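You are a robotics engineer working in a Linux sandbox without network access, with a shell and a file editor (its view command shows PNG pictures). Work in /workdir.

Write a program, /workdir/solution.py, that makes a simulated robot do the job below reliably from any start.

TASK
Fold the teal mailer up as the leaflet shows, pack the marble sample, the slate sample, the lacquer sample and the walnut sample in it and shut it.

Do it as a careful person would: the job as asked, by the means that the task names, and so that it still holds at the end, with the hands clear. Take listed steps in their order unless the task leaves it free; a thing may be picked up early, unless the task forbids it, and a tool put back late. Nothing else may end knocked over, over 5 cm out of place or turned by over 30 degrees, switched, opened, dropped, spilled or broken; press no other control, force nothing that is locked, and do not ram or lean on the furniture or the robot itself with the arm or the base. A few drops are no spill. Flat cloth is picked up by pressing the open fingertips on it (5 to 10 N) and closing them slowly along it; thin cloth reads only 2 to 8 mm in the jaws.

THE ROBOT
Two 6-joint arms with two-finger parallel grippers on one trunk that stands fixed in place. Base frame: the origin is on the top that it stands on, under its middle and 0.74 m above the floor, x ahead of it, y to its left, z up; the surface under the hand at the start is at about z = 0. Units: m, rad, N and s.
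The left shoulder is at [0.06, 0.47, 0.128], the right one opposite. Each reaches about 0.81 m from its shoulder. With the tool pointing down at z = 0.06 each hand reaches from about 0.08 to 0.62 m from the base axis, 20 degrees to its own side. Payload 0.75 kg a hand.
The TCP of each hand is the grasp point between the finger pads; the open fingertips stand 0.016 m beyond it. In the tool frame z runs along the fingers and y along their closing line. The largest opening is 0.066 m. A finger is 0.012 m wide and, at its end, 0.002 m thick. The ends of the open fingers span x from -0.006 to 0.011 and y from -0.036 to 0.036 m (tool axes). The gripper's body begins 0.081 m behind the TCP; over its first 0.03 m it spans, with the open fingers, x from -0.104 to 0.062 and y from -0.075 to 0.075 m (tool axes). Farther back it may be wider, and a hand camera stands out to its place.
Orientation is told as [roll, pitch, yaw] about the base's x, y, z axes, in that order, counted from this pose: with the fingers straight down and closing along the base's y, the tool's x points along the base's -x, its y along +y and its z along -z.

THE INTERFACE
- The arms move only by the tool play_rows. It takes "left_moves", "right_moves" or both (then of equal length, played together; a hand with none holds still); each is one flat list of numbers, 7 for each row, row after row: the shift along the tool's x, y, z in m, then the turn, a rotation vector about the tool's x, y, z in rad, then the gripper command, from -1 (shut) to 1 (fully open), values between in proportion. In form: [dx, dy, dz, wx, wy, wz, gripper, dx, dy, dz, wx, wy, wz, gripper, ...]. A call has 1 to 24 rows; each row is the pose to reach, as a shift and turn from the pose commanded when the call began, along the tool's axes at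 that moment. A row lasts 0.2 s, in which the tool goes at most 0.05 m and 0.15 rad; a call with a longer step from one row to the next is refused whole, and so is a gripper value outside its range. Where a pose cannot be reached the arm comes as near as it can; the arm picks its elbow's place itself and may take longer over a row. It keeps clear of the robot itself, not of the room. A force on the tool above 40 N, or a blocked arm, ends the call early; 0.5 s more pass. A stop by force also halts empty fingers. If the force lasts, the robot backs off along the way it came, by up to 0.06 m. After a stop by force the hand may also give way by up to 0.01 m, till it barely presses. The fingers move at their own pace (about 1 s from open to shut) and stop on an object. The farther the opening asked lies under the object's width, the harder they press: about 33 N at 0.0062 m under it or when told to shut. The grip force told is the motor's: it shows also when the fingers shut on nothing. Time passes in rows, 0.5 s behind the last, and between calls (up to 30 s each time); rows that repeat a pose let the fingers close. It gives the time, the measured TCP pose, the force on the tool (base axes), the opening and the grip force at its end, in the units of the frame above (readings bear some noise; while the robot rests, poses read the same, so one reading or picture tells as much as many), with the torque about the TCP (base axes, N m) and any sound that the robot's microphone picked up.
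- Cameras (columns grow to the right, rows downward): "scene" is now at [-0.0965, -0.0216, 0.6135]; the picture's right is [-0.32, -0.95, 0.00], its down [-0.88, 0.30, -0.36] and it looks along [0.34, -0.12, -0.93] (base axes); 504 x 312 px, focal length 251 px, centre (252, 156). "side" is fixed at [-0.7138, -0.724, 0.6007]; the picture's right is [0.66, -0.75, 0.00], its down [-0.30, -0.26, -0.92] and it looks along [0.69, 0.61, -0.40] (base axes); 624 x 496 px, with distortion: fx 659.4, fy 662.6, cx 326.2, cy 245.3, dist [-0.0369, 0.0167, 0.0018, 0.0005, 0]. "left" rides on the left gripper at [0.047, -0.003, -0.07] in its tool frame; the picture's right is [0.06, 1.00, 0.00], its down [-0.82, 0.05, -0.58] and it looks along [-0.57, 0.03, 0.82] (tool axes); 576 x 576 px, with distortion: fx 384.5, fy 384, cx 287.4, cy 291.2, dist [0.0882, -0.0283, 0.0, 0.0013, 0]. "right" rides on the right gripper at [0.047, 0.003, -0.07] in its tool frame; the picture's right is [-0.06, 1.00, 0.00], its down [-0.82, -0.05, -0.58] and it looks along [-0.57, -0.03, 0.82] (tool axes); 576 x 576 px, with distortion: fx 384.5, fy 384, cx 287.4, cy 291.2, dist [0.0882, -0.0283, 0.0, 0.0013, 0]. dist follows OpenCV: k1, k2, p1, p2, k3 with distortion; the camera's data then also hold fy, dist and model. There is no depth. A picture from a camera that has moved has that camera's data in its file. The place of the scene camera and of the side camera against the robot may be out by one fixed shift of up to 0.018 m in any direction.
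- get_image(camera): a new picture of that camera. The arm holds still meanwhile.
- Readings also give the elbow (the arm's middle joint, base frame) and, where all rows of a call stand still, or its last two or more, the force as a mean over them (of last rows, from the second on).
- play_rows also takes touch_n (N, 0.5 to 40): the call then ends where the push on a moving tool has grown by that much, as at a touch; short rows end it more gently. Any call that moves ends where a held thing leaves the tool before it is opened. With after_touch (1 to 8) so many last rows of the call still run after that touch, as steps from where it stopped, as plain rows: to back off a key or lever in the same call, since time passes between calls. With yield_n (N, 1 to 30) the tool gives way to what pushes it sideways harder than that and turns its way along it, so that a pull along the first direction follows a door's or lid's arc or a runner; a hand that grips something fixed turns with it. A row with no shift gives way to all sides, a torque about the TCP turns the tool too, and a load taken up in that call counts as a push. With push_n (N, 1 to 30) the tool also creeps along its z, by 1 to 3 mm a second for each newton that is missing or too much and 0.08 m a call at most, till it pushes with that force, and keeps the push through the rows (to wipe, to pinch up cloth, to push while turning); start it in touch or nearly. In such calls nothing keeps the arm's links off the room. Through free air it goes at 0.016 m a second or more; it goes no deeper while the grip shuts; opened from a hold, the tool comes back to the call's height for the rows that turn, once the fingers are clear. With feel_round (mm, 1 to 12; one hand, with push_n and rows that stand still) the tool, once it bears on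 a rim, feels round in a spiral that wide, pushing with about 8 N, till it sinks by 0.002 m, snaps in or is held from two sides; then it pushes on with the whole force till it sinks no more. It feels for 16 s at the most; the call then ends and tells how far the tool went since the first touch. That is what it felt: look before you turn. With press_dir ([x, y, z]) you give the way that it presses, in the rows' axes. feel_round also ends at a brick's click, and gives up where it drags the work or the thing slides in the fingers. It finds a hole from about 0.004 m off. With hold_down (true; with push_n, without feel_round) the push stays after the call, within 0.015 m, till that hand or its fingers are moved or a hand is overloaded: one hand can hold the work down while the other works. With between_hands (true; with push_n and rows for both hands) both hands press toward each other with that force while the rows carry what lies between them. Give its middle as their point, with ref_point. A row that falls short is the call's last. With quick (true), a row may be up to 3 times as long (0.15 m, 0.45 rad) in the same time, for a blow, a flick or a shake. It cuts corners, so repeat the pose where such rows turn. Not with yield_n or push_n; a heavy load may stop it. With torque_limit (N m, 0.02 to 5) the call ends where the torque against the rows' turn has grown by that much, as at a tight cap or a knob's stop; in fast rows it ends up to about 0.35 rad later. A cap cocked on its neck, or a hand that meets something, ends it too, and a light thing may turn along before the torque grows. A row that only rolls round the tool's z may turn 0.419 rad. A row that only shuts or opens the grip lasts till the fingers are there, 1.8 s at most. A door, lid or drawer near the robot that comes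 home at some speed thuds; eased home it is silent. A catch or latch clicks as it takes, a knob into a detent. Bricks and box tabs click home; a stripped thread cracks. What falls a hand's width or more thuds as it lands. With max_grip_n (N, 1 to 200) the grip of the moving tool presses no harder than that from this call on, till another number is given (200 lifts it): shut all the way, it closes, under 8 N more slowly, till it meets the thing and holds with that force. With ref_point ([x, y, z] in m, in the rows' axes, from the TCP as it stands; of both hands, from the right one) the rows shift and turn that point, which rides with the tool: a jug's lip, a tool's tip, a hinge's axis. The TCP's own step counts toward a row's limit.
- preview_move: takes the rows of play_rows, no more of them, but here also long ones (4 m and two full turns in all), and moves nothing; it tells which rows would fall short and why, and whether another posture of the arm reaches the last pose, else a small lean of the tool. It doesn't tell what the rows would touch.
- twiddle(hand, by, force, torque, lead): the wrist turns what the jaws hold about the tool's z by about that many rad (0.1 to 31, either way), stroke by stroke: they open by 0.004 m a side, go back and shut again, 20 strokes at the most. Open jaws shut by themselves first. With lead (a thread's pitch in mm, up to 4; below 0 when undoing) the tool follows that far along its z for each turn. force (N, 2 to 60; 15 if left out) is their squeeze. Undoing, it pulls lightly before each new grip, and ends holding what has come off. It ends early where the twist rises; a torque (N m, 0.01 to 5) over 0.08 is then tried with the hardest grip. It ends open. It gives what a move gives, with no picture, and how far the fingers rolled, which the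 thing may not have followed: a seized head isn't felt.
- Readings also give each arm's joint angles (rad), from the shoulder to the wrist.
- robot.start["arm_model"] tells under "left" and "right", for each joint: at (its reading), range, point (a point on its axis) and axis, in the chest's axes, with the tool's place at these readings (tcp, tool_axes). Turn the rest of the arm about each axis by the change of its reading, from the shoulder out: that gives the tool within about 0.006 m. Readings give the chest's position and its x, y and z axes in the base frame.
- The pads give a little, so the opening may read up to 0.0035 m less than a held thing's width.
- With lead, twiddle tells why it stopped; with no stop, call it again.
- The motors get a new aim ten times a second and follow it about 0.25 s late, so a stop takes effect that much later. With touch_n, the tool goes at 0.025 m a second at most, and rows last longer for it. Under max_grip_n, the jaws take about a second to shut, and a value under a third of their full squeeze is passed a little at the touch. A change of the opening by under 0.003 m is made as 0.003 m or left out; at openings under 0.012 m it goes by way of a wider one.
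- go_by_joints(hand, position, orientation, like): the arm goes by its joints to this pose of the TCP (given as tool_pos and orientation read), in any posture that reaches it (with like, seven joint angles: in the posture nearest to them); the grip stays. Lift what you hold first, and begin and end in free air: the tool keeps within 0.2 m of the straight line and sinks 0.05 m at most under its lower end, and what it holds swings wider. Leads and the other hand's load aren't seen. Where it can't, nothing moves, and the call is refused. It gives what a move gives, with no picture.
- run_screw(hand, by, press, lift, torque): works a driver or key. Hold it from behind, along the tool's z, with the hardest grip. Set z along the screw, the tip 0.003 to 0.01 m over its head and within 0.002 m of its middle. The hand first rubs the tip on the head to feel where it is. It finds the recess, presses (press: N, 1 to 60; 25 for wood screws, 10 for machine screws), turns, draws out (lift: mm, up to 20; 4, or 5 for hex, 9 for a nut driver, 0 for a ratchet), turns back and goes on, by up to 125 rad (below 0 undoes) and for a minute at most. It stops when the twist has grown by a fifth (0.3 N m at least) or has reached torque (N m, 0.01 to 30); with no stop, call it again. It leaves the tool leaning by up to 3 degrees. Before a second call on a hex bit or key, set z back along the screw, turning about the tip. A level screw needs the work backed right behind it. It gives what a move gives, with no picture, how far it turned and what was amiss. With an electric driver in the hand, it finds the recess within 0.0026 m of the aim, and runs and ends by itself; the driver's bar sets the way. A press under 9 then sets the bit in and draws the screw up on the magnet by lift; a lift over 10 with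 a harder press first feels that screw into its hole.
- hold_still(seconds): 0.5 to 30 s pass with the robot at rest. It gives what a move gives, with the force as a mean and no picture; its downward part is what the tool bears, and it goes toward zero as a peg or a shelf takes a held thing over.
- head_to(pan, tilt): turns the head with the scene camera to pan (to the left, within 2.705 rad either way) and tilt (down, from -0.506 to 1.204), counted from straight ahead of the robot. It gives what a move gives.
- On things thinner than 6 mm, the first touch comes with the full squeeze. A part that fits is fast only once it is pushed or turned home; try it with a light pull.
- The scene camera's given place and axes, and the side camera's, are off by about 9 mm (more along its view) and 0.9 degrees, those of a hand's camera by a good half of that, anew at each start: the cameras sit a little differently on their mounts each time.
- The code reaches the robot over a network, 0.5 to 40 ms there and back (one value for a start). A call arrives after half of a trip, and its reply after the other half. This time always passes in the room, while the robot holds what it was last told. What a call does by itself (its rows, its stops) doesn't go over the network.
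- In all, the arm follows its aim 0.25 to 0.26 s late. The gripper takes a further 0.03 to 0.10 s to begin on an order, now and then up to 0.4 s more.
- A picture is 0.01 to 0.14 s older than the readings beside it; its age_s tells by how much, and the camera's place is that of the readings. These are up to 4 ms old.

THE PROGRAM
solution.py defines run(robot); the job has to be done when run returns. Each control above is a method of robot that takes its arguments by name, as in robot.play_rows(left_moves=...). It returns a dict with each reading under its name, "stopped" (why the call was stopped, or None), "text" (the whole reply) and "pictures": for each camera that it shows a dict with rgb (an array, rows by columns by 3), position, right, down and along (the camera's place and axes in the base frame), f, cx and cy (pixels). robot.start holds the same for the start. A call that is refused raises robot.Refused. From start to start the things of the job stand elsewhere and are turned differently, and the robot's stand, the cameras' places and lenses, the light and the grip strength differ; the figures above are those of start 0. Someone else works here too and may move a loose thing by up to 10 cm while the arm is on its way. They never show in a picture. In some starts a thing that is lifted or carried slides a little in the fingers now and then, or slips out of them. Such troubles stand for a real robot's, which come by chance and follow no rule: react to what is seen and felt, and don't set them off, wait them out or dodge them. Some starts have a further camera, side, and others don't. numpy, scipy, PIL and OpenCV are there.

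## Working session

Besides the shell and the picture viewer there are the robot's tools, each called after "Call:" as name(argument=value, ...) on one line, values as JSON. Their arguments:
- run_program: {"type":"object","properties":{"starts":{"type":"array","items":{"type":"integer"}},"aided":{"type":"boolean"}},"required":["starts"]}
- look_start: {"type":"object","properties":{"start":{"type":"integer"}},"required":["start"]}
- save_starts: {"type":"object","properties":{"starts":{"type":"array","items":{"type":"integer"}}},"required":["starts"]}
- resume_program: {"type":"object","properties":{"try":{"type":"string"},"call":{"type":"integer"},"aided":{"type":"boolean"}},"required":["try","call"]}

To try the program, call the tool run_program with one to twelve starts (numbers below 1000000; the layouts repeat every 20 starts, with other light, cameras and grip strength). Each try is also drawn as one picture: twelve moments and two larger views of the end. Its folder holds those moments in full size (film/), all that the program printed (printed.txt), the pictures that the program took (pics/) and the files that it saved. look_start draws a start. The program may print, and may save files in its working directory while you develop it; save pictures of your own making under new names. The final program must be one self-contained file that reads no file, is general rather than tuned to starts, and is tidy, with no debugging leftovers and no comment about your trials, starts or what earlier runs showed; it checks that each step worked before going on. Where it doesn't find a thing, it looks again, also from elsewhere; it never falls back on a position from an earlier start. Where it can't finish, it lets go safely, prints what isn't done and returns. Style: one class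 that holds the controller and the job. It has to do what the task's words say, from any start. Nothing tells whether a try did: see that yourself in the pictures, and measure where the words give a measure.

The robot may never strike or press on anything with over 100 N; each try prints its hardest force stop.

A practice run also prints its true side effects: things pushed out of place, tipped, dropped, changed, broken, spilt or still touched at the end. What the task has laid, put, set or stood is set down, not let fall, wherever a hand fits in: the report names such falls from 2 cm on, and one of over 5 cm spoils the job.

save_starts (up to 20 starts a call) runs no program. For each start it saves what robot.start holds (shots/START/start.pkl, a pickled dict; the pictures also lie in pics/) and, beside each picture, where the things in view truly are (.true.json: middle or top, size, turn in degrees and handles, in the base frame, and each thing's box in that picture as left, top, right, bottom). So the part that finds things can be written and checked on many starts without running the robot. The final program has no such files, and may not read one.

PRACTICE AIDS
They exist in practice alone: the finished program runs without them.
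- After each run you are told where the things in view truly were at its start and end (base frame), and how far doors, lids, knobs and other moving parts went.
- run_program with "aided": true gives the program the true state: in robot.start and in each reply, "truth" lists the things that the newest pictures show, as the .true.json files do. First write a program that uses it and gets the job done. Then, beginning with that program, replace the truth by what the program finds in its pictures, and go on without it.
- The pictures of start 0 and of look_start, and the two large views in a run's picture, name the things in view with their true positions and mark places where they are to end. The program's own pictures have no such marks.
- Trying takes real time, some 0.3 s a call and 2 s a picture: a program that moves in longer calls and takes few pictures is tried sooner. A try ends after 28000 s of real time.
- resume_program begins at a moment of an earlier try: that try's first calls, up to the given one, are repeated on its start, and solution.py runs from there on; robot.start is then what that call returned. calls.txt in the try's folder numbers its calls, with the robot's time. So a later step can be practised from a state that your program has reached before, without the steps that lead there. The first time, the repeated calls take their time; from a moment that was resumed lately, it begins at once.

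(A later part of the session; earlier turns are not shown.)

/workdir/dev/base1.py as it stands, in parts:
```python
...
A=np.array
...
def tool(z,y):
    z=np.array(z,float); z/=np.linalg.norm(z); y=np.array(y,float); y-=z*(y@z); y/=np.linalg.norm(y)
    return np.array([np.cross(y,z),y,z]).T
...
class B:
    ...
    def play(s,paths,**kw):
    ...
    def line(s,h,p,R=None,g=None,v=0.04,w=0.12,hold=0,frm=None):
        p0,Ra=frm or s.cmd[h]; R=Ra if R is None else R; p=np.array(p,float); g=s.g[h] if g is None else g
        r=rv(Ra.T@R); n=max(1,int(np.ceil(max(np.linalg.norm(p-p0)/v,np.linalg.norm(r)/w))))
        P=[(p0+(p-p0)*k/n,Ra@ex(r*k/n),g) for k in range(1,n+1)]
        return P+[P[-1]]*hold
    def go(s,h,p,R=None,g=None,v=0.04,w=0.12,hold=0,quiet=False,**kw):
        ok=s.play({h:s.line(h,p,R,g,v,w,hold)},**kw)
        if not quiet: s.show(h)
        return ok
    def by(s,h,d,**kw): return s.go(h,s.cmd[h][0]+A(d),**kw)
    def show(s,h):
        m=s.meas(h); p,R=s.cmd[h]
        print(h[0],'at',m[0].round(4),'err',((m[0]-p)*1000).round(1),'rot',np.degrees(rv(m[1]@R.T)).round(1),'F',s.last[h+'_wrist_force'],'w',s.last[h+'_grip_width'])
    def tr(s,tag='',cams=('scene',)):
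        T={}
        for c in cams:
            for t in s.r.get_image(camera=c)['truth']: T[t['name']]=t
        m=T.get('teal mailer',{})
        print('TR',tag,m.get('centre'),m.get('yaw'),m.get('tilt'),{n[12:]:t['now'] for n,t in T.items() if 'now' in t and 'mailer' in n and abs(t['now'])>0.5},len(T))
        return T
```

Call:
run_program(starts=[0], aided=true)

```text
start 0: the program ran to its end; ended at 30 s after 40 calls; force stops 0; side effects: mailer lid is still touched; mailer left dust is still touched; picture: runs/005_start0/film.png
truly, at the start (base frame, m): teal mailer middle [0.125, 0.146, 0.002], turned -92.0 degrees; marble sample middle [0.141, -0.23, 0.014], turned 179.0 degrees; teal mailer inside top [0.129, 0.146, 0.003], turned -92.0 degrees; slate sample middle [0.056, -0.318, 0.014], turned 179.0 degrees; lacquer sample middle [0.063, -0.225, 0.014], turned 173.0 degrees; walnut sample middle [0.134, -0.324, 0.014], turned 173.0 degrees; fingertip towel middle [0.454, 0.679, 0.019], its own corners [[0.475, 0.755, 0.003], [0.546, 0.674, 0.003], [0.334, 0.617, 0.003], [0.465, 0.736, 0.029]], 33% lying open; teal mailer left lid wing middle [0.315, 0.249, 0.002], turned to 0.0 degrees (shut 90.0, open 0.0); blue pyjama top middle [0.324, -0.4, 0.029], its own corners (two of the hem, then the upper outer ends) [[0.372, -0.42, 0.002], [0.306, -0.414, 0.001], [0.238, -0.42, 0.001], [0.389, -0.362, 0.001]], the middle of its top edge [0.269, -0.385, 0.022], 20% lying open; fingertip towel middle [0.28, 0.71, 0.023], its own corners [[0.336, 0.695, 0.003], [0.292, 0.608, 0.003], [0.227, 0.621, 0.003], [0.358, 0.745, 0.003]], 27% lying open; teal mailer left back ear middle [0.222, 0.265, 0.002], turned to 0.0 degrees (shut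 90.0, open 0.0); teal mailer left inner wall middle [0.133, 0.345, 0.002], turned to 0.0 degrees (shut 90.0, open 0.0); teal mailer left wall top middle [0.132, 0.311, 0.002], turned to 0.0 degrees (shut 90.0, open 0.0); sample board middle [0.098, -0.274, 0.005], turned 176.0 degrees; teal mailer left outer wall middle [0.13, 0.276, 0.002], turned to 0.0 degrees (shut 90.0, open 0.0); teal mailer tuck flap middle [0.397, 0.135, 0.002], turned to -0.0 degrees (shut 90.0, open 0.0)
truly, at the end (base frame, m): teal mailer middle [0.12, 0.128, 0.002], turned -95.0 degrees; marble sample middle [0.141, -0.23, 0.014], turned 179.0 degrees; teal mailer inside top [0.124, 0.128, 0.003], turned -95.0 degrees; slate sample middle [0.056, -0.318, 0.014], turned 179.0 degrees; lacquer sample middle [0.063, -0.225, 0.014], turned 173.0 degrees; walnut sample middle [0.134, -0.324, 0.014], turned 173.0 degrees; teal mailer lid middle [0.303, 0.113, 0.002], turned to 0.0 degrees (shut 90.0, open 0.0); teal mailer left lid wing middle [0.313, 0.222, 0.007], turned to 12.4 degrees (shut 90.0, open 0.0); teal mailer back wall middle [0.212, 0.12, 0.002], turned to -0.0 degrees (shut 90.0, open 0.0); teal mailer right lid wing middle [0.295, 0.003, 0.002], turned to 0.1 degrees (shut 90.0, open 0.0); teal mailer right back ear middle [0.201, -0.002, 0.002], turned to 0.0 degrees (shut 90.0, open 0.0); teal mailer left back ear middle [0.221, 0.242, 0.002], turned to 0.0 degrees (shut 90.0, open 0.0); teal mailer tuck flap middle [0.391, 0.106, 0.002], turned to 0.0 degrees (shut 90.0, open 0.0); teal mailer right outer wall middle [0.109, -0.002, 0.002], turned to 0.0 degrees (shut 90.0, open 0.0); teal mailer left outer wall middle [0.13, 0.257, 0.002], turned to 0.0 degrees (shut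 90.0, open 0.0); teal mailer left wall top middle [0.133, 0.292, 0.002], turned to -0.0 degrees (shut 90.0, open 0.0)
truly, parts that move: teal mailer left lid wing turns from 90 (shut) to 0 (open) degrees: 0 at the start, 0 to 12.4 on the way, 12.4 at the end; teal mailer left back ear turns from 90 (shut) to 0 (open) degrees: 0 at the start, 0 to 0 on the way, 0 at the end; teal mailer left inner wall turns from 90 (shut) to 0 (open) degrees: 0 at the start, 0 to 0 on the way, 0 at the end; teal mailer left wall top turns from 90 (shut) to 0 (open) degrees: 0 at the start, 0 to 0 on the way, -0 at the end; teal mailer left outer wall turns from 90 (shut) to 0 (open) degrees: 0 at the start, 0 to 0 on the way, 0 at the end; teal mailer tuck flap turns from 90 (shut) to 0 (open) degrees: -0 at the start, -0 to -0 on the way, 0 at the end; teal mailer lid turns from 90 (shut) to 0 (open) degrees: -0 at the start, -0 to -0 on the way, 0 at the end; teal mailer back wall turns from 90 (shut) to 0 (open) degrees: -0 at the start, -0 to -0 on the way, -0 at the end
] err [4.7 1.1 2.1] rot [-0.3 -0.9  0.4] F [-2.8, 1.1, 4.5] w 0.0654
TR down [0.125, 0.146, 0.002] -92.0 0 {} 16
l at [0.3337 0.2757 0.0398] err [10.7 12.1  2.2] rot [ 0.3 -1.3  2. ] F [-1.7, 5.0, 1.6] w 0.0657
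TR slid [0.125, 0.146, 0.002] -92.0 0 {} 16
l at [0.3287 0.2816 0.04  ] err [ 5.7 -2.   2.4] rot [ 0.1 -1.3 -0.1] F [1.1, -2.6, 1.9] w 0.0657
r at [ 0.2526 -0.1026  0.2024] err [ 2.6 -2.6  2.4] rot [-0.2 -0.4 -0.4] F [-0.3, 0.1, 2.6] w 0.0
r at [0.2724 0.0742 0.0465] err [ 2.4 -5.8 -3.5] rot [-1.1 -0.2 -0.1] F [-1.9, -6.2, 1.1] w 0.0
STOP stopped in row 11 (right hand): the force on the tool changed by as much as was asked; the commanded pose now lies on the row's line, as far along as 
r at [0.2755 0.0816 0.0176] err [5.5 1.6 0. ] rot [ 0.1 -0.7 -0.1] F [1.7, 2.0, -0.2] w 0.0
r at [0.276  0.0833 0.0179] err [6.  3.3 8.3] rot [ 0.8 -0.8 -0.1] F [0.6, 1.6, 2.5] w 0.0
TR held [0.124, 0.145, 0.002] -93.0 0 {} 16
l at [0.3295 0.2812 0.0399] err [6.5 3.6 2.3] rot [ 0.  -1.1  0.5] F [-2.0, 6.3, 5.7] w 0.0657
TR push [0.124, 0.145, 0.002] -93.0 0 {} 16
l at [0.3306 0.2766 0.04  ] err [7.6 5.  2.4] rot [ 0.1 -1.3  1. ] F [-1.2, 3.0, 1.2] w 0.066
TR push [0.124, 0.145, 0.002] -93.0 0 {} 16
l at [0.3301 0.272  0.0397] err [7.1 6.4 2.1] rot [ 0.2 -1.1  1. ] F [-3.4, 7.7, 6.7] w 0.0657
TR push [0.124, 0.145, 0.002] -93.0 0 {} 16
l at [0.3321 0.2692 0.0401] err [9.1 9.6 2.5] rot [ 0.3 -1.4  1.5] F [-4.1, 11.0, 7.5] w 0.066
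TR push [0.125, 0.145, 0.002] -94.0 0 {} 16
l at [0.3339 0.264  0.04  ] err [10.9 10.4  2.4] rot [ 0.6 -1.6  1.7] F [-0.9, 9.8, 2.6] w 0.066
TR push [0.124, 0.143, 0.002] -95.0 0 {} 16
l at [0.3349 0.2581 0.0399] err [11.9 10.5  2.3] rot [ 0.5 -1.7  1.8] F [-2.4, 9.3, 3.5] w 0.066
TR push [0.124, 0.14, 0.002] -95.0 0 {} 16
TR pushed [0.124, 0.139, 0.002] -95.0 0 {} 16
l at [0.3342 0.2549 0.0397] err [11.2  9.3 -2.9] rot [ 0.6 -1.   1.8] F [1.2, 6.7, -3.0] w 0.066
TR lift [0.123, 0.136, 0.002] -95.0 0 {} 16
l at [0.3317 0.2522 0.0424] err [ 8.7  8.6 -5.2] rot [ 0.8 -0.6  1.4] F [0.4, 4.4, -4.4] w 0.066
TR lift [0.121, 0.132, 0.002] -95.0 0 {'left lid wing': 2.7} 16
l at [0.3303 0.2494 0.0473] err [ 7.3  7.8 -5.3] rot [ 0.9 -0.5  1.3] F [0.2, 5.4, -3.8] w 0.066
TR lift [0.12, 0.13, 0.002] -95.0 0 {'left lid wing': 7.8} 16
l at [0.3296 0.2468 0.0514] err [ 6.6  7.2 -6.2] rot [ 0.8 -0.5  1.1] F [0.5, 4.9, -5.0] w 0.066
TR lift [0.12, 0.128, 0.002] -95.0 0 {'left lid wing': 12.3} 16
TR lifted [0.12, 0.128, 0.002] -95.0 0 {'left lid wing': 12.4} 16
```

```bash
cd /workdir; d=$(ls -d runs/*|tail -1); cat $d/printed.txt; ls $d/pics | grep png | tr '\n' ' '
```

```text
l at [0.3257 0.3059 0.1853] err [ 2.7  2.3 -1.7] rot [ 0.7 -0.1  0.3] F [5.3, 1.2, -0.3] w 0.066
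l at [0.3267 0.3044 0.0683] err [3.7 0.8 6.3] rot [ 0.2 -1.   0.1] F [1.5, 0.6, 2.3] w 0.066
STOP stopped in row 9 (left hand): the force on the tool changed by as much as was asked; the commanded pose now lies on the row's line, as far along as th
l at [0.3277 0.3048 0.0396] err [4.7 1.2 0. ] rot [-0.3 -0.9  0.4] F [-0.5, -0.1, 1.0] w 0.0654
l at [0.3277 0.3047 0.0397] err [4.7 1.1 2.1] rot [-0.3 -0.9  0.4] F [-2.8, 1.1, 4.5] w 0.0654
TR down [0.125, 0.146, 0.002] -92.0 0 {} 16
l at [0.3337 0.2757 0.0398] err [10.7 12.1  2.2] rot [ 0.3 -1.3  2. ] F [-1.7, 5.0, 1.6] w 0.0657
TR slid [0.125, 0.146, 0.002] -92.0 0 {} 16
l at [0.3287 0.2816 0.04  ] err [ 5.7 -2.   2.4] rot [ 0.1 -1.3 -0.1] F [1.1, -2.6, 1.9] w 0.0657
r at [ 0.2526 -0.1026  0.2024] err [ 2.6 -2.6  2.4] rot [-0.2 -0.4 -0.4] F [-0.3, 0.1, 2.6] w 0.0
r at [0.2724 0.0742 0.0465] err [ 2.4 -5.8 -3.5] rot [-1.1 -0.2 -0.1] F [-1.9, -6.2, 1.1] w 0.0
STOP stopped in row 11 (right hand): the force on the tool changed by as much as was asked; the commanded pose now lies on the row's line, as far along as 
r at [0.2755 0.0816 0.0176] err [5.5 1.6 0. ] rot [ 0.1 -0.7 -0.1] F [1.7, 2.0, -0.2] w 0.0
r at [0.276  0.0833 0.0179] err [6.  3.3 8.3] rot [ 0.8 -0.8 -0.1] F [0.6, 1.6, 2.5] w 0.0
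TR held [0.124, 0.145, 0.002] -93.0 0 {} 16
l at [0.3295 0.2812 0.0399] err [6.5 3.6 2.3] rot [ 0.  -1.1  0.5] F [-2.0, 6.3, 5.7] w 0.0657
TR push [0.124, 0.145, 0.002] -93.0 0 {} 16
l at [0.3306 0.2766 0.04  ] err [7.6 5.  2.4] rot [ 0.1 -1.3  1. ] F [-1.2, 3.0, 1.2] w 0.066
TR push [0.124, 0.145, 0.002] -93.0 0 {} 16
l at [0.3301 0.272  0.0397] err [7.1 6.4 2.1] rot [ 0.2 -1.1  1. ] F [-3.4, 7.7, 6.7] w 0.0657
TR push [0.124, 0.145, 0.002] -93.0 0 {} 16
l at [0.3321 0.2692 0.0401] err [9.1 9.6 2.5] rot [ 0.3 -1.4  1.5] F [-4.1, 11.0, 7.5] w 0.066
TR push [0.125, 0.145, 0.002] -94.0 0 {} 16
l at [0.3339 0.264  0.04  ] err [10.9 10.4  2.4] rot [ 0.6 -1.6  1.7] F [-0.9, 9.8, 2.6] w 0.066
TR push [0.124, 0.143, 0.002] -95.0 0 {} 16
l at [0.3349 0.2581 0.0399] err [11.9 10.5  2.3] rot [ 0.5 -1.7  1.8] F [-2.4, 9.3, 3.5] w 0.066
TR push [0.124, 0.14, 0.002] -95.0 0 {} 16
TR pushed [0.124, 0.139, 0.002] -95.0 0 {} 16
l at [0.3342 0.2549 0.0397] err [11.2  9.3 -2.9] rot [ 0.6 -1.   1.8] F [1.2, 6.7, -3.0] w 0.066
TR lift [0.123, 0.136, 0.002] -95.0 0 {} 16
l at [0.3317 0.2522 0.0424] err [ 8.7  8.6 -5.2] rot [ 0.8 -0.6  1.4] F [0.4, 4.4, -4.4] w 0.066
TR lift [0.121, 0.132, 0.002] -95.0 0 {'left lid wing': 2.7} 16
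l at [0.3303 0.2494 0.0473] err [ 7.3  7.8 -5.3] rot [ 0.9 -0.5  1.3] F [0.2, 5.4, -3.8] w 0.066
TR lift [0.12, 0.13, 0.002] -95.0 0 {'left lid wing': 7.8} 16
l at [0.3296 0.2468 0.0514] err [ 6.6  7.2 -6.2] rot [ 0.8 -0.5  1.1] F [0.5, 4.9, -5.0] w 0.066
TR lift [0.12, 0.128, 0.002] -95.0 0 {'left lid wing': 12.3} 16
TR lifted [0.12, 0.128, 0.002] -95.0 0 {'left lid wing': 12.4} 16
000_left.png 000_right.png 000_scene.png 000_side.png 007_scene.png 008_left.png 010_scene.png 011_left.png 018_scene.png 020_scene.png 022_scene.png 024_scene.png 026_scene.png 028_scene.png 030_scene.png 031_left.png 032_side.png 034_scene.png 036_scene.png 038_scene.png 040_scene.png 041_left.png 042_side.png 
```

```bash
cd /workdir; cat >> dev/base1.py <<'E'
import builtins
_log=open('log.txt','w')
def print(*a): builtins.print(*a,file=_log,flush=True)
E
cat dev/base1.py > solution.py; cat >> solution.py <<'E'
def run(robot):
    b=B(robot)
    robot.head_to(pan=0.5,tilt=1.2)
    Rr=tool([0.15,np.sin(0.7),-np.cos(0.7)],[0,1,0])
    b.go('right',[0.25,-0.1,0.2],Rr,g=-1)
    b.go('right',[0.30,0.08,0.05],Rr)
    b.by('right',[0,0,-0.06],v=0.004,touch_n=3)
    b.by('right',[0,0,-0.02])
    a=np.radians(45)
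    R=tool([0,-np.sin(a),-np.cos(a)],[0,np.cos(a),-np.sin(a)])
    tip=R@A([0.003,0.006,0.016])
    b.go('left',A([0.32,0.30,0.15])-tip,R,g=-0.7)
    b.go('left',A([0.32,0.30,0.025])-tip)
    b.by('left',[0,0,-0.04],v=0.004,touch_n=2)
    b.by('left',[0,-0.034,0],v=0.005)
    b.tr('slid')
    b.by('left',[0,-0.004,0.015],v=0.003)
    T=b.tr('lift',('scene','left'))
    for ang in [30,60,90,105,120,135,150,170]:
        w=T['teal mailer left lid wing']; pv=A(w['pivot']); now=w['now']
        def pt(t,r=0.04): return A([0.325,pv[1]+r*np.cos(np.radians(t)),0.002+r*np.sin(np.radians(t))])-tip
        t0=max(now-25,10)
        b.go('left',pt(t0),v=0.015,quiet=True)
        b.play({'left':[(pt(t),R,b.g['left']) for t in np.linspace(t0,ang,int((ang-t0)/8)+2)]+[(pt(ang),R,b.g['left'])]})
        b.show('left')
        T=b.tr('at %d'%ang)
        b.play({'left':[(pt(t),R,b.g['left']) for t in np.linspace(ang,max(8,ang-90),10)]})
        T=b.tr('   released')
        robot.hold_still(seconds=10)
        T=b.tr('   later')
    b.tr('lifted',('left','side'))
E
```

```text
(no output)
```

Call:
run_program(starts=[0], aided=true)

```text
start 0: the program ran to its end; ended at 157 s after 71 calls; force stops 0; side effects: mailer lid is still touched; picture: runs/006_start0/film.png
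truly, at the start (base frame, m): teal mailer middle [0.125, 0.146, 0.002], turned -92.0 degrees; marble sample middle [0.141, -0.23, 0.014], turned 179.0 degrees; teal mailer inside top [0.129, 0.146, 0.003], turned -92.0 degrees; slate sample middle [0.056, -0.318, 0.014], turned 179.0 degrees; lacquer sample middle [0.063, -0.225, 0.014], turned 173.0 degrees; walnut sample middle [0.134, -0.324, 0.014], turned 173.0 degrees; fingertip towel middle [0.454, 0.679, 0.019], its own corners [[0.475, 0.755, 0.003], [0.546, 0.674, 0.003], [0.334, 0.617, 0.003], [0.465, 0.736, 0.029]], 33% lying open; teal mailer left lid wing middle [0.315, 0.249, 0.002], turned to 0.0 degrees (shut 90.0, open 0.0); blue pyjama top middle [0.324, -0.4, 0.029], its own corners (two of the hem, then the upper outer ends) [[0.372, -0.42, 0.002], [0.306, -0.414, 0.001], [0.238, -0.42, 0.001], [0.389, -0.362, 0.001]], the middle of its top edge [0.269, -0.385, 0.022], 20% lying open; fingertip towel middle [0.28, 0.71, 0.023], its own corners [[0.336, 0.695, 0.003], [0.292, 0.608, 0.003], [0.227, 0.621, 0.003], [0.358, 0.745, 0.003]], 27% lying open; teal mailer left back ear middle [0.222, 0.265, 0.002], turned to 0.0 degrees (shut 90.0, open 0.0); teal mailer left inner wall middle [0.133, 0.345, 0.002], turned to 0.0 degrees (shut 90.0, open 0.0); teal mailer left wall top middle [0.132, 0.311, 0.002], turned to 0.0 degrees (shut 90.0, open 0.0); sample board middle [0.098, -0.274, 0.005], turned 176.0 degrees; teal mailer left outer wall middle [0.13, 0.276, 0.002], turned to 0.0 degrees (shut 90.0, open 0.0); teal mailer tuck flap middle [0.397, 0.135, 0.002], turned to -0.0 degrees (shut 90.0, open 0.0)
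truly, at the end (base frame, m): teal mailer middle [0.128, 0.143, 0.002], turned -95.0 degrees; marble sample middle [0.141, -0.23, 0.014], turned 179.0 degrees; teal mailer inside top [0.132, 0.143, 0.003], turned -95.0 degrees; slate sample middle [0.056, -0.318, 0.014], turned 179.0 degrees; lacquer sample middle [0.063, -0.225, 0.014], turned 173.0 degrees; walnut sample middle [0.134, -0.324, 0.014], turned 173.0 degrees; teal mailer lid middle [0.311, 0.126, 0.002], turned to 0.0 degrees (shut 90.0, open 0.0); teal mailer left lid wing middle [0.322, 0.236, 0.002], turned to 0.1 degrees (shut 90.0, open 0.0); teal mailer right lid wing middle [0.302, 0.016, 0.002], turned to 0.1 degrees (shut 90.0, open 0.0); teal mailer back wall middle [0.22, 0.135, 0.002], turned to -0.0 degrees (shut 90.0, open 0.0); teal mailer tuck flap middle [0.399, 0.118, 0.002], turned to 0.0 degrees (shut 90.0, open 0.0); teal mailer left back ear middle [0.23, 0.257, 0.002], turned to 0.0 degrees (shut 90.0, open 0.0); teal mailer right back ear middle [0.208, 0.013, 0.002], turned to 0.1 degrees (shut 90.0, open 0.0); teal mailer left outer wall middle [0.139, 0.272, 0.002], turned to -0.0 degrees (shut 90.0, open 0.0); teal mailer right outer wall middle [0.116, 0.014, 0.002], turned to -0.0 degrees (shut 90.0, open 0.0); teal mailer left wall top middle [0.142, 0.307, 0.002], turned to 0.0 degrees (shut 90.0, open 0.0)
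truly, parts that move: teal mailer left lid wing turns from 90 (shut) to 0 (open) degrees: 0 at the start, 0 to 0.1 on the way, 0.1 at the end; teal mailer left back ear turns from 90 (shut) to 0 (open) degrees: 0 at the start, 0 to 0 on the way, 0 at the end; teal mailer left inner wall turns from 90 (shut) to 0 (open) degrees: 0 at the start, 0 to 0 on the way, -0 at the end; teal mailer left wall top turns from 90 (shut) to 0 (open) degrees: 0 at the start, 0 to 0 on the way, 0 at the end; teal mailer left outer wall turns from 90 (shut) to 0 (open) degrees: 0 at the start, 0 to 0 on the way, -0 at the end; teal mailer tuck flap turns from 90 (shut) to 0 (open) degrees: -0 at the start, -0 to 0.1 on the way, 0 at the end; teal mailer right back ear turns from 90 (shut) to 0 (open) degrees: 0 at the start, 0 to 0.1 on the way, 0.1 at the end; teal mailer right lid wing turns from 90 (shut) to 0 (open) degrees: 0 at the start, 0 to 0.1 on the way, 0.1 at the end
```

```bash
cd /workdir; d=$(ls -d runs/*|tail -1); cat $d/log.txt | cut -c1-150
```

```text
r at [ 0.2547 -0.1019  0.2032] err [ 4.7 -1.9  3.2] rot [-0.2 -0.3 -0.4] F [1.1, -0.1, 2.4] w 0.0
r at [0.3032 0.0735 0.0471] err [ 3.2 -6.5 -2.9] rot [-1.2 -0.  -0.1] F [-2.3, -5.1, 0.5] w 0.0
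STOP stopped in row 11 (right hand): the force on the tool changed by as much as was asked; the commanded pose now lies on the row's line, as far alon
r at [0.3059 0.0805 0.0177] err [5.9 0.5 0. ] rot [ 0.  -0.4 -0.5] F [0.6, 0.6, 0.9] w 0.0
r at [0.3078 0.0842 0.0173] err [ 7.8  4.2 19.6] rot [ 1.4 -1.  -0.6] F [-3.4, -5.8, 11.0] w 0.0
l at [0.3254 0.3104 0.1647] err [ 2.4  3.3 -0.9] rot [ 0.8  0.1 -0. ] F [5.1, 0.3, 0.4] w 0.0102
l at [0.3259 0.3087 0.0445] err [2.9 1.6 3.9] rot [ 0.4 -0.7  0. ] F [0.9, -0.2, 2.3] w 0.0102
STOP stopped in row 9 (left hand): the force on the tool changed by as much as was asked; the commanded pose now lies on the row's line, as far along 
l at [0.3281 0.3085 0.0183] err [ 5.1  1.4 -0. ] rot [-0.2 -0.7  0.3] F [0.8, -0.3, 1.2] w 0.0099
l at [0.3263 0.2772 0.0185] err [3.3 4.1 0.2] rot [ 0.4 -0.9  0. ] F [-4.1, 2.7, 2.4] w 0.0102
TR slid [0.128, 0.143, 0.002] -95.0 0 {} 16
l at [0.3247 0.2734 0.0285] err [ 1.7  4.3 -4.8] rot [0.6 0.1 0.2] F [-1.1, 1.0, -4.1] w 0.0102
TR lift [0.128, 0.143, 0.002] -95.0 0 {} 16
l at [0.3305 0.259  0.0319] err [ 2.5  4.3 -5.7] rot [0.7 0.  0.1] F [-1.2, 1.4, -4.0] w 0.0102
TR at 30 [0.128, 0.143, 0.002] -95.0 0 {} 16
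TR    released [0.128, 0.143, 0.002] -95.0 0 {} 16
TR    later [0.128, 0.143, 0.002] -95.0 0 {} 16
l at [0.3286 0.2443 0.0466] err [ 0.6  4.2 -5.6] rot [ 0.7  0.2 -0. ] F [-0.7, 2.0, -3.3] w 0.0102
TR at 60 [0.128, 0.143, 0.002] -95.0 0 {} 16
TR    released [0.128, 0.143, 0.002] -95.0 0 {} 16
TR    later [0.128, 0.143, 0.002] -95.0 0 {} 16
l at [0.3299 0.2258 0.0523] err [ 1.9  5.7 -5.3] rot [ 0.8 -0.2 -0.2] F [-2.1, 1.2, -1.2] w 0.0102
TR at 90 [0.128, 0.143, 0.002] -95.0 0 {} 16
TR    released [0.128, 0.143, 0.002] -95.0 0 {} 16
TR    later [0.128, 0.143, 0.002] -95.0 0 {} 16
l at [0.3309 0.2147 0.0537] err [ 2.9  5.  -2.5] rot [ 0.7 -0.8 -0.2] F [-4.1, 3.0, 1.8] w 0.0102
TR at 105 [0.128, 0.143, 0.002] -95.0 0 {} 16
TR    released [0.128, 0.143, 0.002] -95.0 0 {} 16
TR    later [0.128, 0.143, 0.002] -95.0 0 {} 16
l at [0.3312 0.205  0.0493] err [ 3.2  4.9 -2.9] rot [ 0.7 -0.7 -0.1] F [-3.3, 4.0, 1.2] w 0.0102
TR at 120 [0.128, 0.143, 0.002] -95.0 0 {} 16
TR    released [0.128, 0.143, 0.002] -95.0 0 {} 16
TR    later [0.128, 0.143, 0.002] -95.0 0 {} 16
l at [0.331  0.1974 0.044 ] err [ 3.   5.6 -1.8] rot [ 0.7 -0.4  0.2] F [-4.4, 2.4, 1.2] w 0.0102
TR at 135 [0.128, 0.143, 0.002] -95.0 0 {} 16
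TR    released [0.128, 0.143, 0.002] -95.0 0 {} 16
TR    later [0.128, 0.143, 0.002] -95.0 0 {} 16
l at [0.3307 0.1902 0.0352] err [ 2.7  4.8 -2.4] rot [ 0.7 -0.5  0.1] F [-3.6, 2.3, 1.5] w 0.0102
TR at 150 [0.128, 0.143, 0.002] -95.0 0 {} 16
TR    released [0.128, 0.143, 0.002] -95.0 0 {} 16
TR    later [0.128, 0.143, 0.002] -95.0 0 {} 16
l at [0.3317 0.186  0.023 ] err [ 3.7  5.3 -1.5] rot [ 0.7 -0.6  0.2] F [-3.4, 3.7, 2.7] w 0.0102
TR at 170 [0.128, 0.143, 0.002] -95.0 0 {} 16
TR    released [0.128, 0.143, 0.002] -95.0 0 {} 16
TR    later [0.128, 0.143, 0.002] -95.0 0 {} 16
TR lifted [0.128, 0.143, 0.002] -95.0 0 {} 16
```

```bash
cd /workdir; python3 - <<'E'
s=open('solution.py').read()
s=s.replace("b.by('left',[0,-0.034,0],v=0.005)","T=b.tr('held'); ye=T['teal mailer left lid wing']['pivot'][1]+0.053\n    b.by('left',[0,ye-0.018-0.30,0],v=0.005)")
s=s.replace("b.by('left',[0,-0.004,0.015],v=0.003)","b.by('left',[0,0,0.02],v=0.003)")
s=s.replace("[30,60,90,105,120,135,150,170]","[45,70,90,110,130,150,175]").replace("robot.hold_still(seconds=10)","robot.hold_still(seconds=5)")
open('solution.py','w').write(s)
E
```

```text
(no output)
```

Call:
run_program(starts=[0], aided=true)

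```text
start 0: the program ran to its end; ended at 105 s after 65 calls; force stops 0; side effects: mailer lid is still touched; picture: runs/007_start0/film.png
truly, at the start (base frame, m): teal mailer middle [0.125, 0.146, 0.002], turned -92.0 degrees; marble sample middle [0.141, -0.23, 0.014], turned 179.0 degrees; teal mailer inside top [0.129, 0.146, 0.003], turned -92.0 degrees; slate sample middle [0.056, -0.318, 0.014], turned 179.0 degrees; lacquer sample middle [0.063, -0.225, 0.014], turned 173.0 degrees; walnut sample middle [0.134, -0.324, 0.014], turned 173.0 degrees; fingertip towel middle [0.454, 0.679, 0.019], its own corners [[0.475, 0.755, 0.003], [0.546, 0.674, 0.003], [0.334, 0.617, 0.003], [0.465, 0.736, 0.029]], 33% lying open; teal mailer left lid wing middle [0.315, 0.249, 0.002], turned to 0.0 degrees (shut 90.0, open 0.0); blue pyjama top middle [0.324, -0.4, 0.029], its own corners (two of the hem, then the upper outer ends) [[0.372, -0.42, 0.002], [0.306, -0.414, 0.001], [0.238, -0.42, 0.001], [0.389, -0.362, 0.001]], the middle of its top edge [0.269, -0.385, 0.022], 20% lying open; fingertip towel middle [0.28, 0.71, 0.023], its own corners [[0.336, 0.695, 0.003], [0.292, 0.608, 0.003], [0.227, 0.621, 0.003], [0.358, 0.745, 0.003]], 27% lying open; teal mailer left back ear middle [0.222, 0.265, 0.002], turned to 0.0 degrees (shut 90.0, open 0.0); teal mailer left inner wall middle [0.133, 0.345, 0.002], turned to 0.0 degrees (shut 90.0, open 0.0); teal mailer left wall top middle [0.132, 0.311, 0.002], turned to 0.0 degrees (shut 90.0, open 0.0); sample board middle [0.098, -0.274, 0.005], turned 176.0 degrees; teal mailer left outer wall middle [0.13, 0.276, 0.002], turned to 0.0 degrees (shut 90.0, open 0.0); teal mailer tuck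 flap middle [0.397, 0.135, 0.002], turned to -0.0 degrees (shut 90.0, open 0.0)
truly, at the end (base frame, m): teal mailer middle [0.128, 0.143, 0.002], turned -95.0 degrees; marble sample middle [0.141, -0.23, 0.014], turned 179.0 degrees; teal mailer inside top [0.132, 0.143, 0.003], turned -95.0 degrees; slate sample middle [0.056, -0.318, 0.014], turned 179.0 degrees; lacquer sample middle [0.063, -0.225, 0.014], turned 173.0 degrees; walnut sample middle [0.134, -0.324, 0.014], turned 173.0 degrees; teal mailer lid middle [0.312, 0.128, 0.002], turned to 0.0 degrees (shut 90.0, open 0.0); teal mailer left lid wing middle [0.322, 0.238, 0.002], turned to 0.0 degrees (shut 90.0, open 0.0); teal mailer right lid wing middle [0.303, 0.018, 0.002], turned to 0.1 degrees (shut 90.0, open 0.0); teal mailer back wall middle [0.221, 0.135, 0.002], turned to -0.0 degrees (shut 90.0, open 0.0); teal mailer tuck flap middle [0.399, 0.12, 0.002], turned to 0.0 degrees (shut 90.0, open 0.0); teal mailer left back ear middle [0.23, 0.258, 0.002], turned to 0.0 degrees (shut 90.0, open 0.0); teal mailer right back ear middle [0.209, 0.014, 0.002], turned to 0.1 degrees (shut 90.0, open 0.0); teal mailer left outer wall middle [0.139, 0.273, 0.002], turned to 0.0 degrees (shut 90.0, open 0.0); teal mailer right outer wall middle [0.117, 0.014, 0.002], turned to 0.0 degrees (shut 90.0, open 0.0); teal mailer left wall top middle [0.142, 0.308, 0.002], turned to 0.0 degrees (shut 90.0, open 0.0)
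truly, parts that move: teal mailer left lid wing turns from 90 (shut) to 0 (open) degrees: 0 at the start, 0 to 0 on the way, 0 at the end; teal mailer left back ear turns from 90 (shut) to 0 (open) degrees: 0 at the start, 0 to 0 on the way, 0 at the end; teal mailer left inner wall turns from 90 (shut) to 0 (open) degrees: 0 at the start, 0 to 0 on the way, 0 at the end; teal mailer left wall top turns from 90 (shut) to 0 (open) degrees: 0 at the start, 0 to 0 on the way, 0 at the end; teal mailer left outer wall turns from 90 (shut) to 0 (open) degrees: 0 at the start, 0 to 0 on the way, 0 at the end; teal mailer tuck flap turns from 90 (shut) to 0 (open) degrees: -0 at the start, -0 to 0.1 on the way, 0 at the end; teal mailer right back ear turns from 90 (shut) to 0 (open) degrees: 0 at the start, 0 to 0.1 on the way, 0.1 at the end; teal mailer right lid wing turns from 90 (shut) to 0 (open) degrees: 0 at the start, 0 to 0.1 on the way, 0.1 at the end
```

```bash
cd /workdir; d=$(ls -d runs/*|tail -1); tail -n +9 $d/log.txt | cut -c1-150
```

```text
l at [0.3279 0.3085 0.0183] err [ 4.9  1.4 -0. ] rot [ 0.  -0.9  0.3] F [-0.2, -0.2, 1.3] w 0.0099
TR held [0.127, 0.151, 0.002] -92.0 0 {} 16
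l at [0.3261 0.2786 0.0185] err [3.1 4.5 0.2] rot [ 0.5 -1.1  0.1] F [-4.1, 2.8, 2.7] w 0.0102
TR slid [0.128, 0.144, 0.002] -95.0 0 {} 16
l at [0.3243 0.2783 0.0328] err [ 1.3  4.2 -5.5] rot [ 0.8 -0.2  0.2] F [-1.1, 0.4, -4.6] w 0.0102
TR lift [0.128, 0.144, 0.002] -95.0 0 {} 16
l at [0.3295 0.2554 0.04  ] err [ 1.5  5.  -5.8] rot [ 0.9 -0.1  0.2] F [-1.5, 0.0, -4.4] w 0.0102
TR at 45 [0.128, 0.144, 0.002] -95.0 0 {} 16
TR    released [0.128, 0.144, 0.002] -95.0 0 {} 16
TR    later [0.128, 0.144, 0.002] -95.0 0 {} 16
l at [0.3291 0.2402 0.0483] err [ 1.1  4.4 -6.8] rot [0.9 0.  0.1] F [-0.1, 0.3, -3.7] w 0.0102
TR at 70 [0.128, 0.144, 0.002] -95.0 0 {} 16
TR    released [0.128, 0.144, 0.002] -95.0 0 {} 16
TR    later [0.128, 0.144, 0.002] -95.0 0 {} 16
l at [0.3299 0.2274 0.0518] err [ 1.9  5.3 -5.8] rot [ 1.  -0.5 -0.1] F [-2.4, 2.0, -0.8] w 0.0102
TR at 90 [0.128, 0.144, 0.002] -95.0 0 {} 16
TR    released [0.128, 0.144, 0.002] -95.0 0 {} 16
TR    later [0.128, 0.144, 0.002] -95.0 0 {} 16
l at [0.3307 0.2134 0.0525] err [ 2.7  5.  -2.6] rot [ 0.8 -0.9 -0.1] F [-3.6, 2.7, 1.2] w 0.0102
TR at 110 [0.128, 0.144, 0.002] -95.0 0 {} 16
TR    released [0.128, 0.144, 0.002] -95.0 0 {} 16
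TR    later [0.128, 0.144, 0.002] -95.0 0 {} 16
l at [0.331  0.2019 0.0447] err [ 3.   5.5 -3.5] rot [ 0.9 -0.7  0.3] F [-2.8, 3.0, 2.1] w 0.0102
TR at 130 [0.128, 0.144, 0.002] -95.0 0 {} 16
TR    released [0.128, 0.144, 0.002] -95.0 0 {} 16
TR    later [0.128, 0.144, 0.002] -95.0 0 {} 16
l at [0.3309 0.193  0.0356] err [ 2.9  5.6 -2. ] rot [ 0.9 -0.7  0.2] F [-3.5, 2.4, 2.1] w 0.0102
TR at 150 [0.128, 0.144, 0.002] -95.0 0 {} 16
TR    released [0.128, 0.144, 0.002] -95.0 0 {} 16
TR    later [0.128, 0.144, 0.002] -95.0 0 {} 16
l at [0.3321 0.1873 0.0213] err [4.1 5.1 0.3] rot [ 0.6 -1.   0.3] F [-4.3, 3.9, 6.0] w 0.0102
TR at 175 [0.128, 0.144, 0.002] -95.0 0 {} 16
TR    released [0.128, 0.143, 0.002] -95.0 0 {} 16
TR    later [0.128, 0.143, 0.002] -95.0 0 {} 16
TR lifted [0.128, 0.143, 0.002] -95.0 0 {} 16
```

```bash
cd /workdir; head -5 runs/007_start0/log.txt; cat dev/base1.py > solution.py; cat >> solution.py <<'E'
def run(robot):
    b=B(robot)
    robot.head_to(pan=0.5,tilt=1.2)
    Rr=tool([0.15,np.sin(0.7),-np.cos(0.7)],[0,1,0])
    b.go('right',[0.25,-0.1,0.2],Rr,g=-1)
    b.go('right',[0.30,0.08,0.05],Rr)
    b.by('right',[0,0,-0.06],v=0.004,touch_n=3)
    b.by('right',[0,0,-0.02])
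    b.last=robot.hold_still(seconds=1); b.show('right')
    b.by('left',[0,0,0.01]); b.show('right')
    b.by('left',[0,0,-0.01]); b.show('right')
    b.play({'left':b.line('left',b.cmd['left'][0]+[0,0,0.01]),'right':b.line('right',b.cmd['right'][0])}); b.show('right')
    b.by('right',[0,0,-0.005])
    b.by('right',[0,0,0.03])
    b.by('right',[0,0,-0.06],v=0.004,touch_n=3)
    b.by('right',[0,0,0],hold=8,push_n=12,hold_down=True); print(b.last['text'][-300:])
    b.by('left',[0,0,0.01]); b.show('right')
    b.by('left',[0,0,-0.01]); b.show('right')
    b.tr('x',('scene','side','right'))
    b.by('right',[0,0,0.05])
E
```

```text
r at [ 0.2539 -0.1024  0.2037] err [ 3.9 -2.4  3.7] rot [-0.5 -0.3 -0.4] F [0.3, 0.2, 2.2] w 0.0
r at [0.3034 0.0734 0.0473] err [ 3.4 -6.6 -2.7] rot [-1.2  0.1 -0.1] F [-2.3, -5.1, 0.5] w 0.0
STOP stopped in row 11 (right hand): the force on the tool changed by as much as was asked; the commanded pose now lies on the row's line, as far along as 
r at [0.306  0.0807 0.0178] err [6.  0.7 0. ] rot [ 0.  -0.4 -0.7] F [0.4, 0.4, 0.7] w 0.0
r at [0.3078 0.0843 0.0173] err [ 7.8  4.3 19.5] rot [ 1.3 -0.9 -0.7] F [-2.8, -5.4, 10.6] w 0.0
```

Call:
run_program(starts=[0], aided=true)

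```text
start 0: the program ran to its end; ended at 20 s after 19 calls; force stops 0; side effects: none; picture: runs/008_start0/film.png
truly, at the start (base frame, m): teal mailer middle [0.125, 0.146, 0.002], turned -92.0 degrees; marble sample middle [0.141, -0.23, 0.014], turned 179.0 degrees; teal mailer inside top [0.129, 0.146, 0.003], turned -92.0 degrees; slate sample middle [0.056, -0.318, 0.014], turned 179.0 degrees; lacquer sample middle [0.063, -0.225, 0.014], turned 173.0 degrees; walnut sample middle [0.134, -0.324, 0.014], turned 173.0 degrees; fingertip towel middle [0.454, 0.679, 0.019], its own corners [[0.475, 0.755, 0.003], [0.546, 0.674, 0.003], [0.334, 0.617, 0.003], [0.465, 0.736, 0.029]], 33% lying open; teal mailer left lid wing middle [0.315, 0.249, 0.002], turned to 0.0 degrees (shut 90.0, open 0.0); blue pyjama top middle [0.324, -0.4, 0.029], its own corners (two of the hem, then the upper outer ends) [[0.372, -0.42, 0.002], [0.306, -0.414, 0.001], [0.238, -0.42, 0.001], [0.389, -0.362, 0.001]], the middle of its top edge [0.269, -0.385, 0.022], 20% lying open; fingertip towel middle [0.28, 0.71, 0.023], its own corners [[0.336, 0.695, 0.003], [0.292, 0.608, 0.003], [0.227, 0.621, 0.003], [0.358, 0.745, 0.003]], 27% lying open; teal mailer left back ear middle [0.222, 0.265, 0.002], turned to 0.0 degrees (shut 90.0, open 0.0); teal mailer left inner wall middle [0.133, 0.345, 0.002], turned to 0.0 degrees (shut 90.0, open 0.0); teal mailer left wall top middle [0.132, 0.311, 0.002], turned to 0.0 degrees (shut 90.0, open 0.0); sample board middle [0.098, -0.274, 0.005], turned 176.0 degrees; teal mailer left outer wall middle [0.13, 0.276, 0.002], turned to 0.0 degrees (shut 90.0, open 0.0); teal mailer tuck flap middle [0.397,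 0.135, 0.002], turned to -0.0 degrees (shut 90.0, open 0.0)
truly, at the end (base frame, m): teal mailer middle [0.133, 0.161, 0.002], turned -92.0 degrees; marble sample middle [0.141, -0.23, 0.014], turned 179.0 degrees; teal mailer inside top [0.137, 0.161, 0.003], turned -92.0 degrees; slate sample middle [0.056, -0.318, 0.014], turned 179.0 degrees; lacquer sample middle [0.063, -0.225, 0.014], turned 173.0 degrees; walnut sample middle [0.134, -0.324, 0.014], turned 173.0 degrees; teal mailer right lid wing middle [0.314, 0.044, 0.002], turned to 0.1 degrees (shut 90.0, open 0.0); teal mailer lid middle [0.317, 0.154, 0.002], turned to 0.0 degrees (shut 90.0, open 0.0); teal mailer back wall middle [0.226, 0.157, 0.002], turned to -0.0 degrees (shut 90.0, open 0.0); teal mailer right back ear middle [0.22, 0.035, 0.002], turned to 0.1 degrees (shut 90.0, open 0.0); teal mailer tuck flap middle [0.405, 0.151, 0.002], turned to 0.1 degrees (shut 90.0, open 0.0); teal mailer left lid wing middle [0.322, 0.264, 0.002], turned to 0.1 degrees (shut 90.0, open 0.0); teal mailer right outer wall middle [0.128, 0.031, 0.002], turned to 0.0 degrees (shut 90.0, open 0.0); teal mailer left back ear middle [0.229, 0.28, 0.002], turned to 0.0 degrees (shut 90.0, open 0.0); teal mailer right wall top middle [0.127, -0.004, 0.002], turned to 0.0 degrees (shut 90.0, open 0.0); mailer leaflet middle [0.534, 0.049, 0.133], turned -110.0 degrees
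truly, parts that move: teal mailer left lid wing turns from 90 (shut) to 0 (open) degrees: 0 at the start, 0 to 0.1 on the way, 0.1 at the end; teal mailer left back ear turns from 90 (shut) to 0 (open) degrees: 0 at the start, 0 to 0 on the way, 0 at the end; teal mailer left inner wall turns from 90 (shut) to 0 (open) degrees: 0 at the start, 0 to 0 on the way, 0 at the end; teal mailer left wall top turns from 90 (shut) to 0 (open) degrees: 0 at the start, 0 to 0 on the way, 0 at the end; teal mailer left outer wall turns from 90 (shut) to 0 (open) degrees: 0 at the start, 0 to 0 on the way, 0 at the end; teal mailer tuck flap turns from 90 (shut) to 0 (open) degrees: -0 at the start, -0 to 0.1 on the way, 0.1 at the end; teal mailer right back ear turns from 90 (shut) to 0 (open) degrees: 0 at the start, 0 to 0.1 on the way, 0.1 at the end; teal mailer right lid wing turns from 90 (shut) to 0 (open) degrees: 0 at the start, 0 to 0.1 on the way, 0.1 at the end
```

```bash
cd /workdir; d=$(ls -d runs/*|tail -1); cat $d/log.txt | cut -c1-250
```

```text
r at [ 0.2538 -0.1022  0.2035] err [ 3.8 -2.2  3.5] rot [-0.3 -0.4 -0.5] F [0.3, 0.2, 2.2] w 0.0
r at [0.3029 0.074  0.0474] err [ 2.9 -6.  -2.6] rot [-1.1 -0.1 -0.2] F [-2.4, -5.1, 0.5] w 0.0
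STOP stopped in row 11 (right hand): the force on the tool changed by as much as was asked; the commanded pose now lies on the row's line, as far along as 
r at [0.3058 0.0807 0.0178] err [5.8 0.7 0. ] rot [ 0.2 -0.5 -0.5] F [1.2, 1.3, 0.0] w 0.0
r at [0.3079 0.0849 0.0172] err [ 7.9  4.9 19.4] rot [ 1.8 -1.1 -0.7] F [-2.4, -4.3, 10.4] w 0.0
r at [0.308  0.085  0.0172] err [ 8.   5.  19.4] rot [ 1.9 -1.  -0.7] F [-3.2, -5.1, 10.2] w 0.0
l at [0.3925 0.4687 0.2076] err [-1.8 -0.1 -4. ] rot [ 0.1  0.6 -0. ] F [-2.5, 0.4, -2.4] w 0.066
r at [0.308  0.0851 0.0171] err [ 8.   5.1 19.3] rot [ 1.9 -1.  -0.8] F [-3.2, -4.8, 10.3] w 0.0
l at [0.3956 0.4686 0.2038] err [ 1.3 -0.2  2.2] rot [ 0.1 -0.4 -0. ] F [2.5, 0.5, 1.9] w 0.066
r at [0.308  0.0851 0.0171] err [ 8.   5.1 19.3] rot [ 1.9 -1.  -0.8] F [-2.9, -5.2, 10.2] w 0.0
r at [0.308  0.0851 0.0171] err [ 8.   5.1 19.3] rot [ 1.9 -1.  -0.8] F [-2.1, -4.0, 11.1] w 0.0
r at [0.3087 0.0865 0.0171] err [ 8.7  6.5 24.3] rot [ 2.4 -1.1 -0.9] F [-4.0, -8.7, 14.6] w 0.0
r at [0.3045 0.0795 0.0182] err [ 4.5 -0.5 -4.6] rot [-0.5 -0.2 -0.4] F [1.1, 3.0, -1.8] w 0.0
STOP stopped in row 6 (right hand): the force on the tool changed by as much as was asked; the commanded pose now lies on the row's line, as far along as t
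r at [0.3063 0.0825 0.0177] err [6.3 2.5 0. ] rot [ 0.6 -0.7 -0.6] F [0.5, 1.8, 0.9] w 0.0
r at [0.3147 0.0985 0.0172] err [14.7 18.5 -0.5] rot [ 1.5 -1.2 -0.9] F [-3.8, -7.9, 9.9] w 0.0
nt angles: [1.105, 0.682, 0.0, 1.447, 0.471, 0.312, 0.646]
right_elbow: [0.1661, -0.26, 0.3229]
right joints allow a turn about the tool's z of: [2.443, -3.665]
chest position: [-0.0, 0.0001, 0.128]
chest axes: [[1.0, 0.0, 0.0001], [0.0, 1.0, 0.0], [-0.0001, 0.0, 1.0]]
head pan, tilt: [0.497, 1.201]
l at [0.3904 0.469  0.213 ] err [-3.9  0.2 -8.6] rot [ 0.2  1.3 -0. ] F [-1.5, -0.6, -3.1] w 0.066
r at [0.3153 0.0995 0.0173] err [15.3 19.5 -0.4] rot [ 1.6 -1.2 -0.9] F [-3.6, -8.9, 10.8] w 0.0
l at [0.3928 0.4689 0.2092] err [-1.5  0.1 -2.4] rot [ 0.2  0.5 -0. ] F [3.3, 0.3, 2.3] w 0.066
r at [0.316  0.1013 0.017 ] err [16.  21.3 -0.7] rot [ 1.8 -1.3 -0.9] F [-3.8, -10.2, 10.6] w 0.0
TR x [0.134, 0.163, 0.002] -92.0 0 {} 16
r at [0.3108 0.0931 0.0309] err [ 10.8  13.1 -36.8] rot [-1.4  0.1 -0.7] F [0.6, -0.6, -3.5] w 0.0
```

```bash
cd /workdir; ls runs/007_start0/pics | grep png | head -12 | tr '\n' ' '; ls runs/008_start0/pics | grep png| tr '\n' ' '; python3 -c "
import cv2,numpy as np,glob
d='runs/007_start0/pics/'
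b=cv2.imread(sorted(glob.glob(d+'*left.png'))[1])
c=cv2.imread(sorted(glob.glob(d+'*scene.png'))[2])[0:260,120:400]; c=cv2.resize(c,(620,576),interpolation=cv2.INTER_CUBIC)
a=cv2.imread(sorted(glob.glob(d+'*side.png'))[1])[100:320,200:430]; a=cv2.resize(a,(602,576),interpolation=cv2.INTER_CUBIC)
cv2.imwrite('/tmp/a.png',np.hstack([a,b,c]))
"
```

```text
000_left.png 000_right.png 000_scene.png 000_side.png 011_scene.png 013_scene.png 015_scene.png 016_left.png 019_scene.png 021_scene.png 024_scene.png 027_scene.png 000_left.png 000_right.png 000_scene.png 000_side.png 019_scene.png 020_side.png 021_right.png 
```

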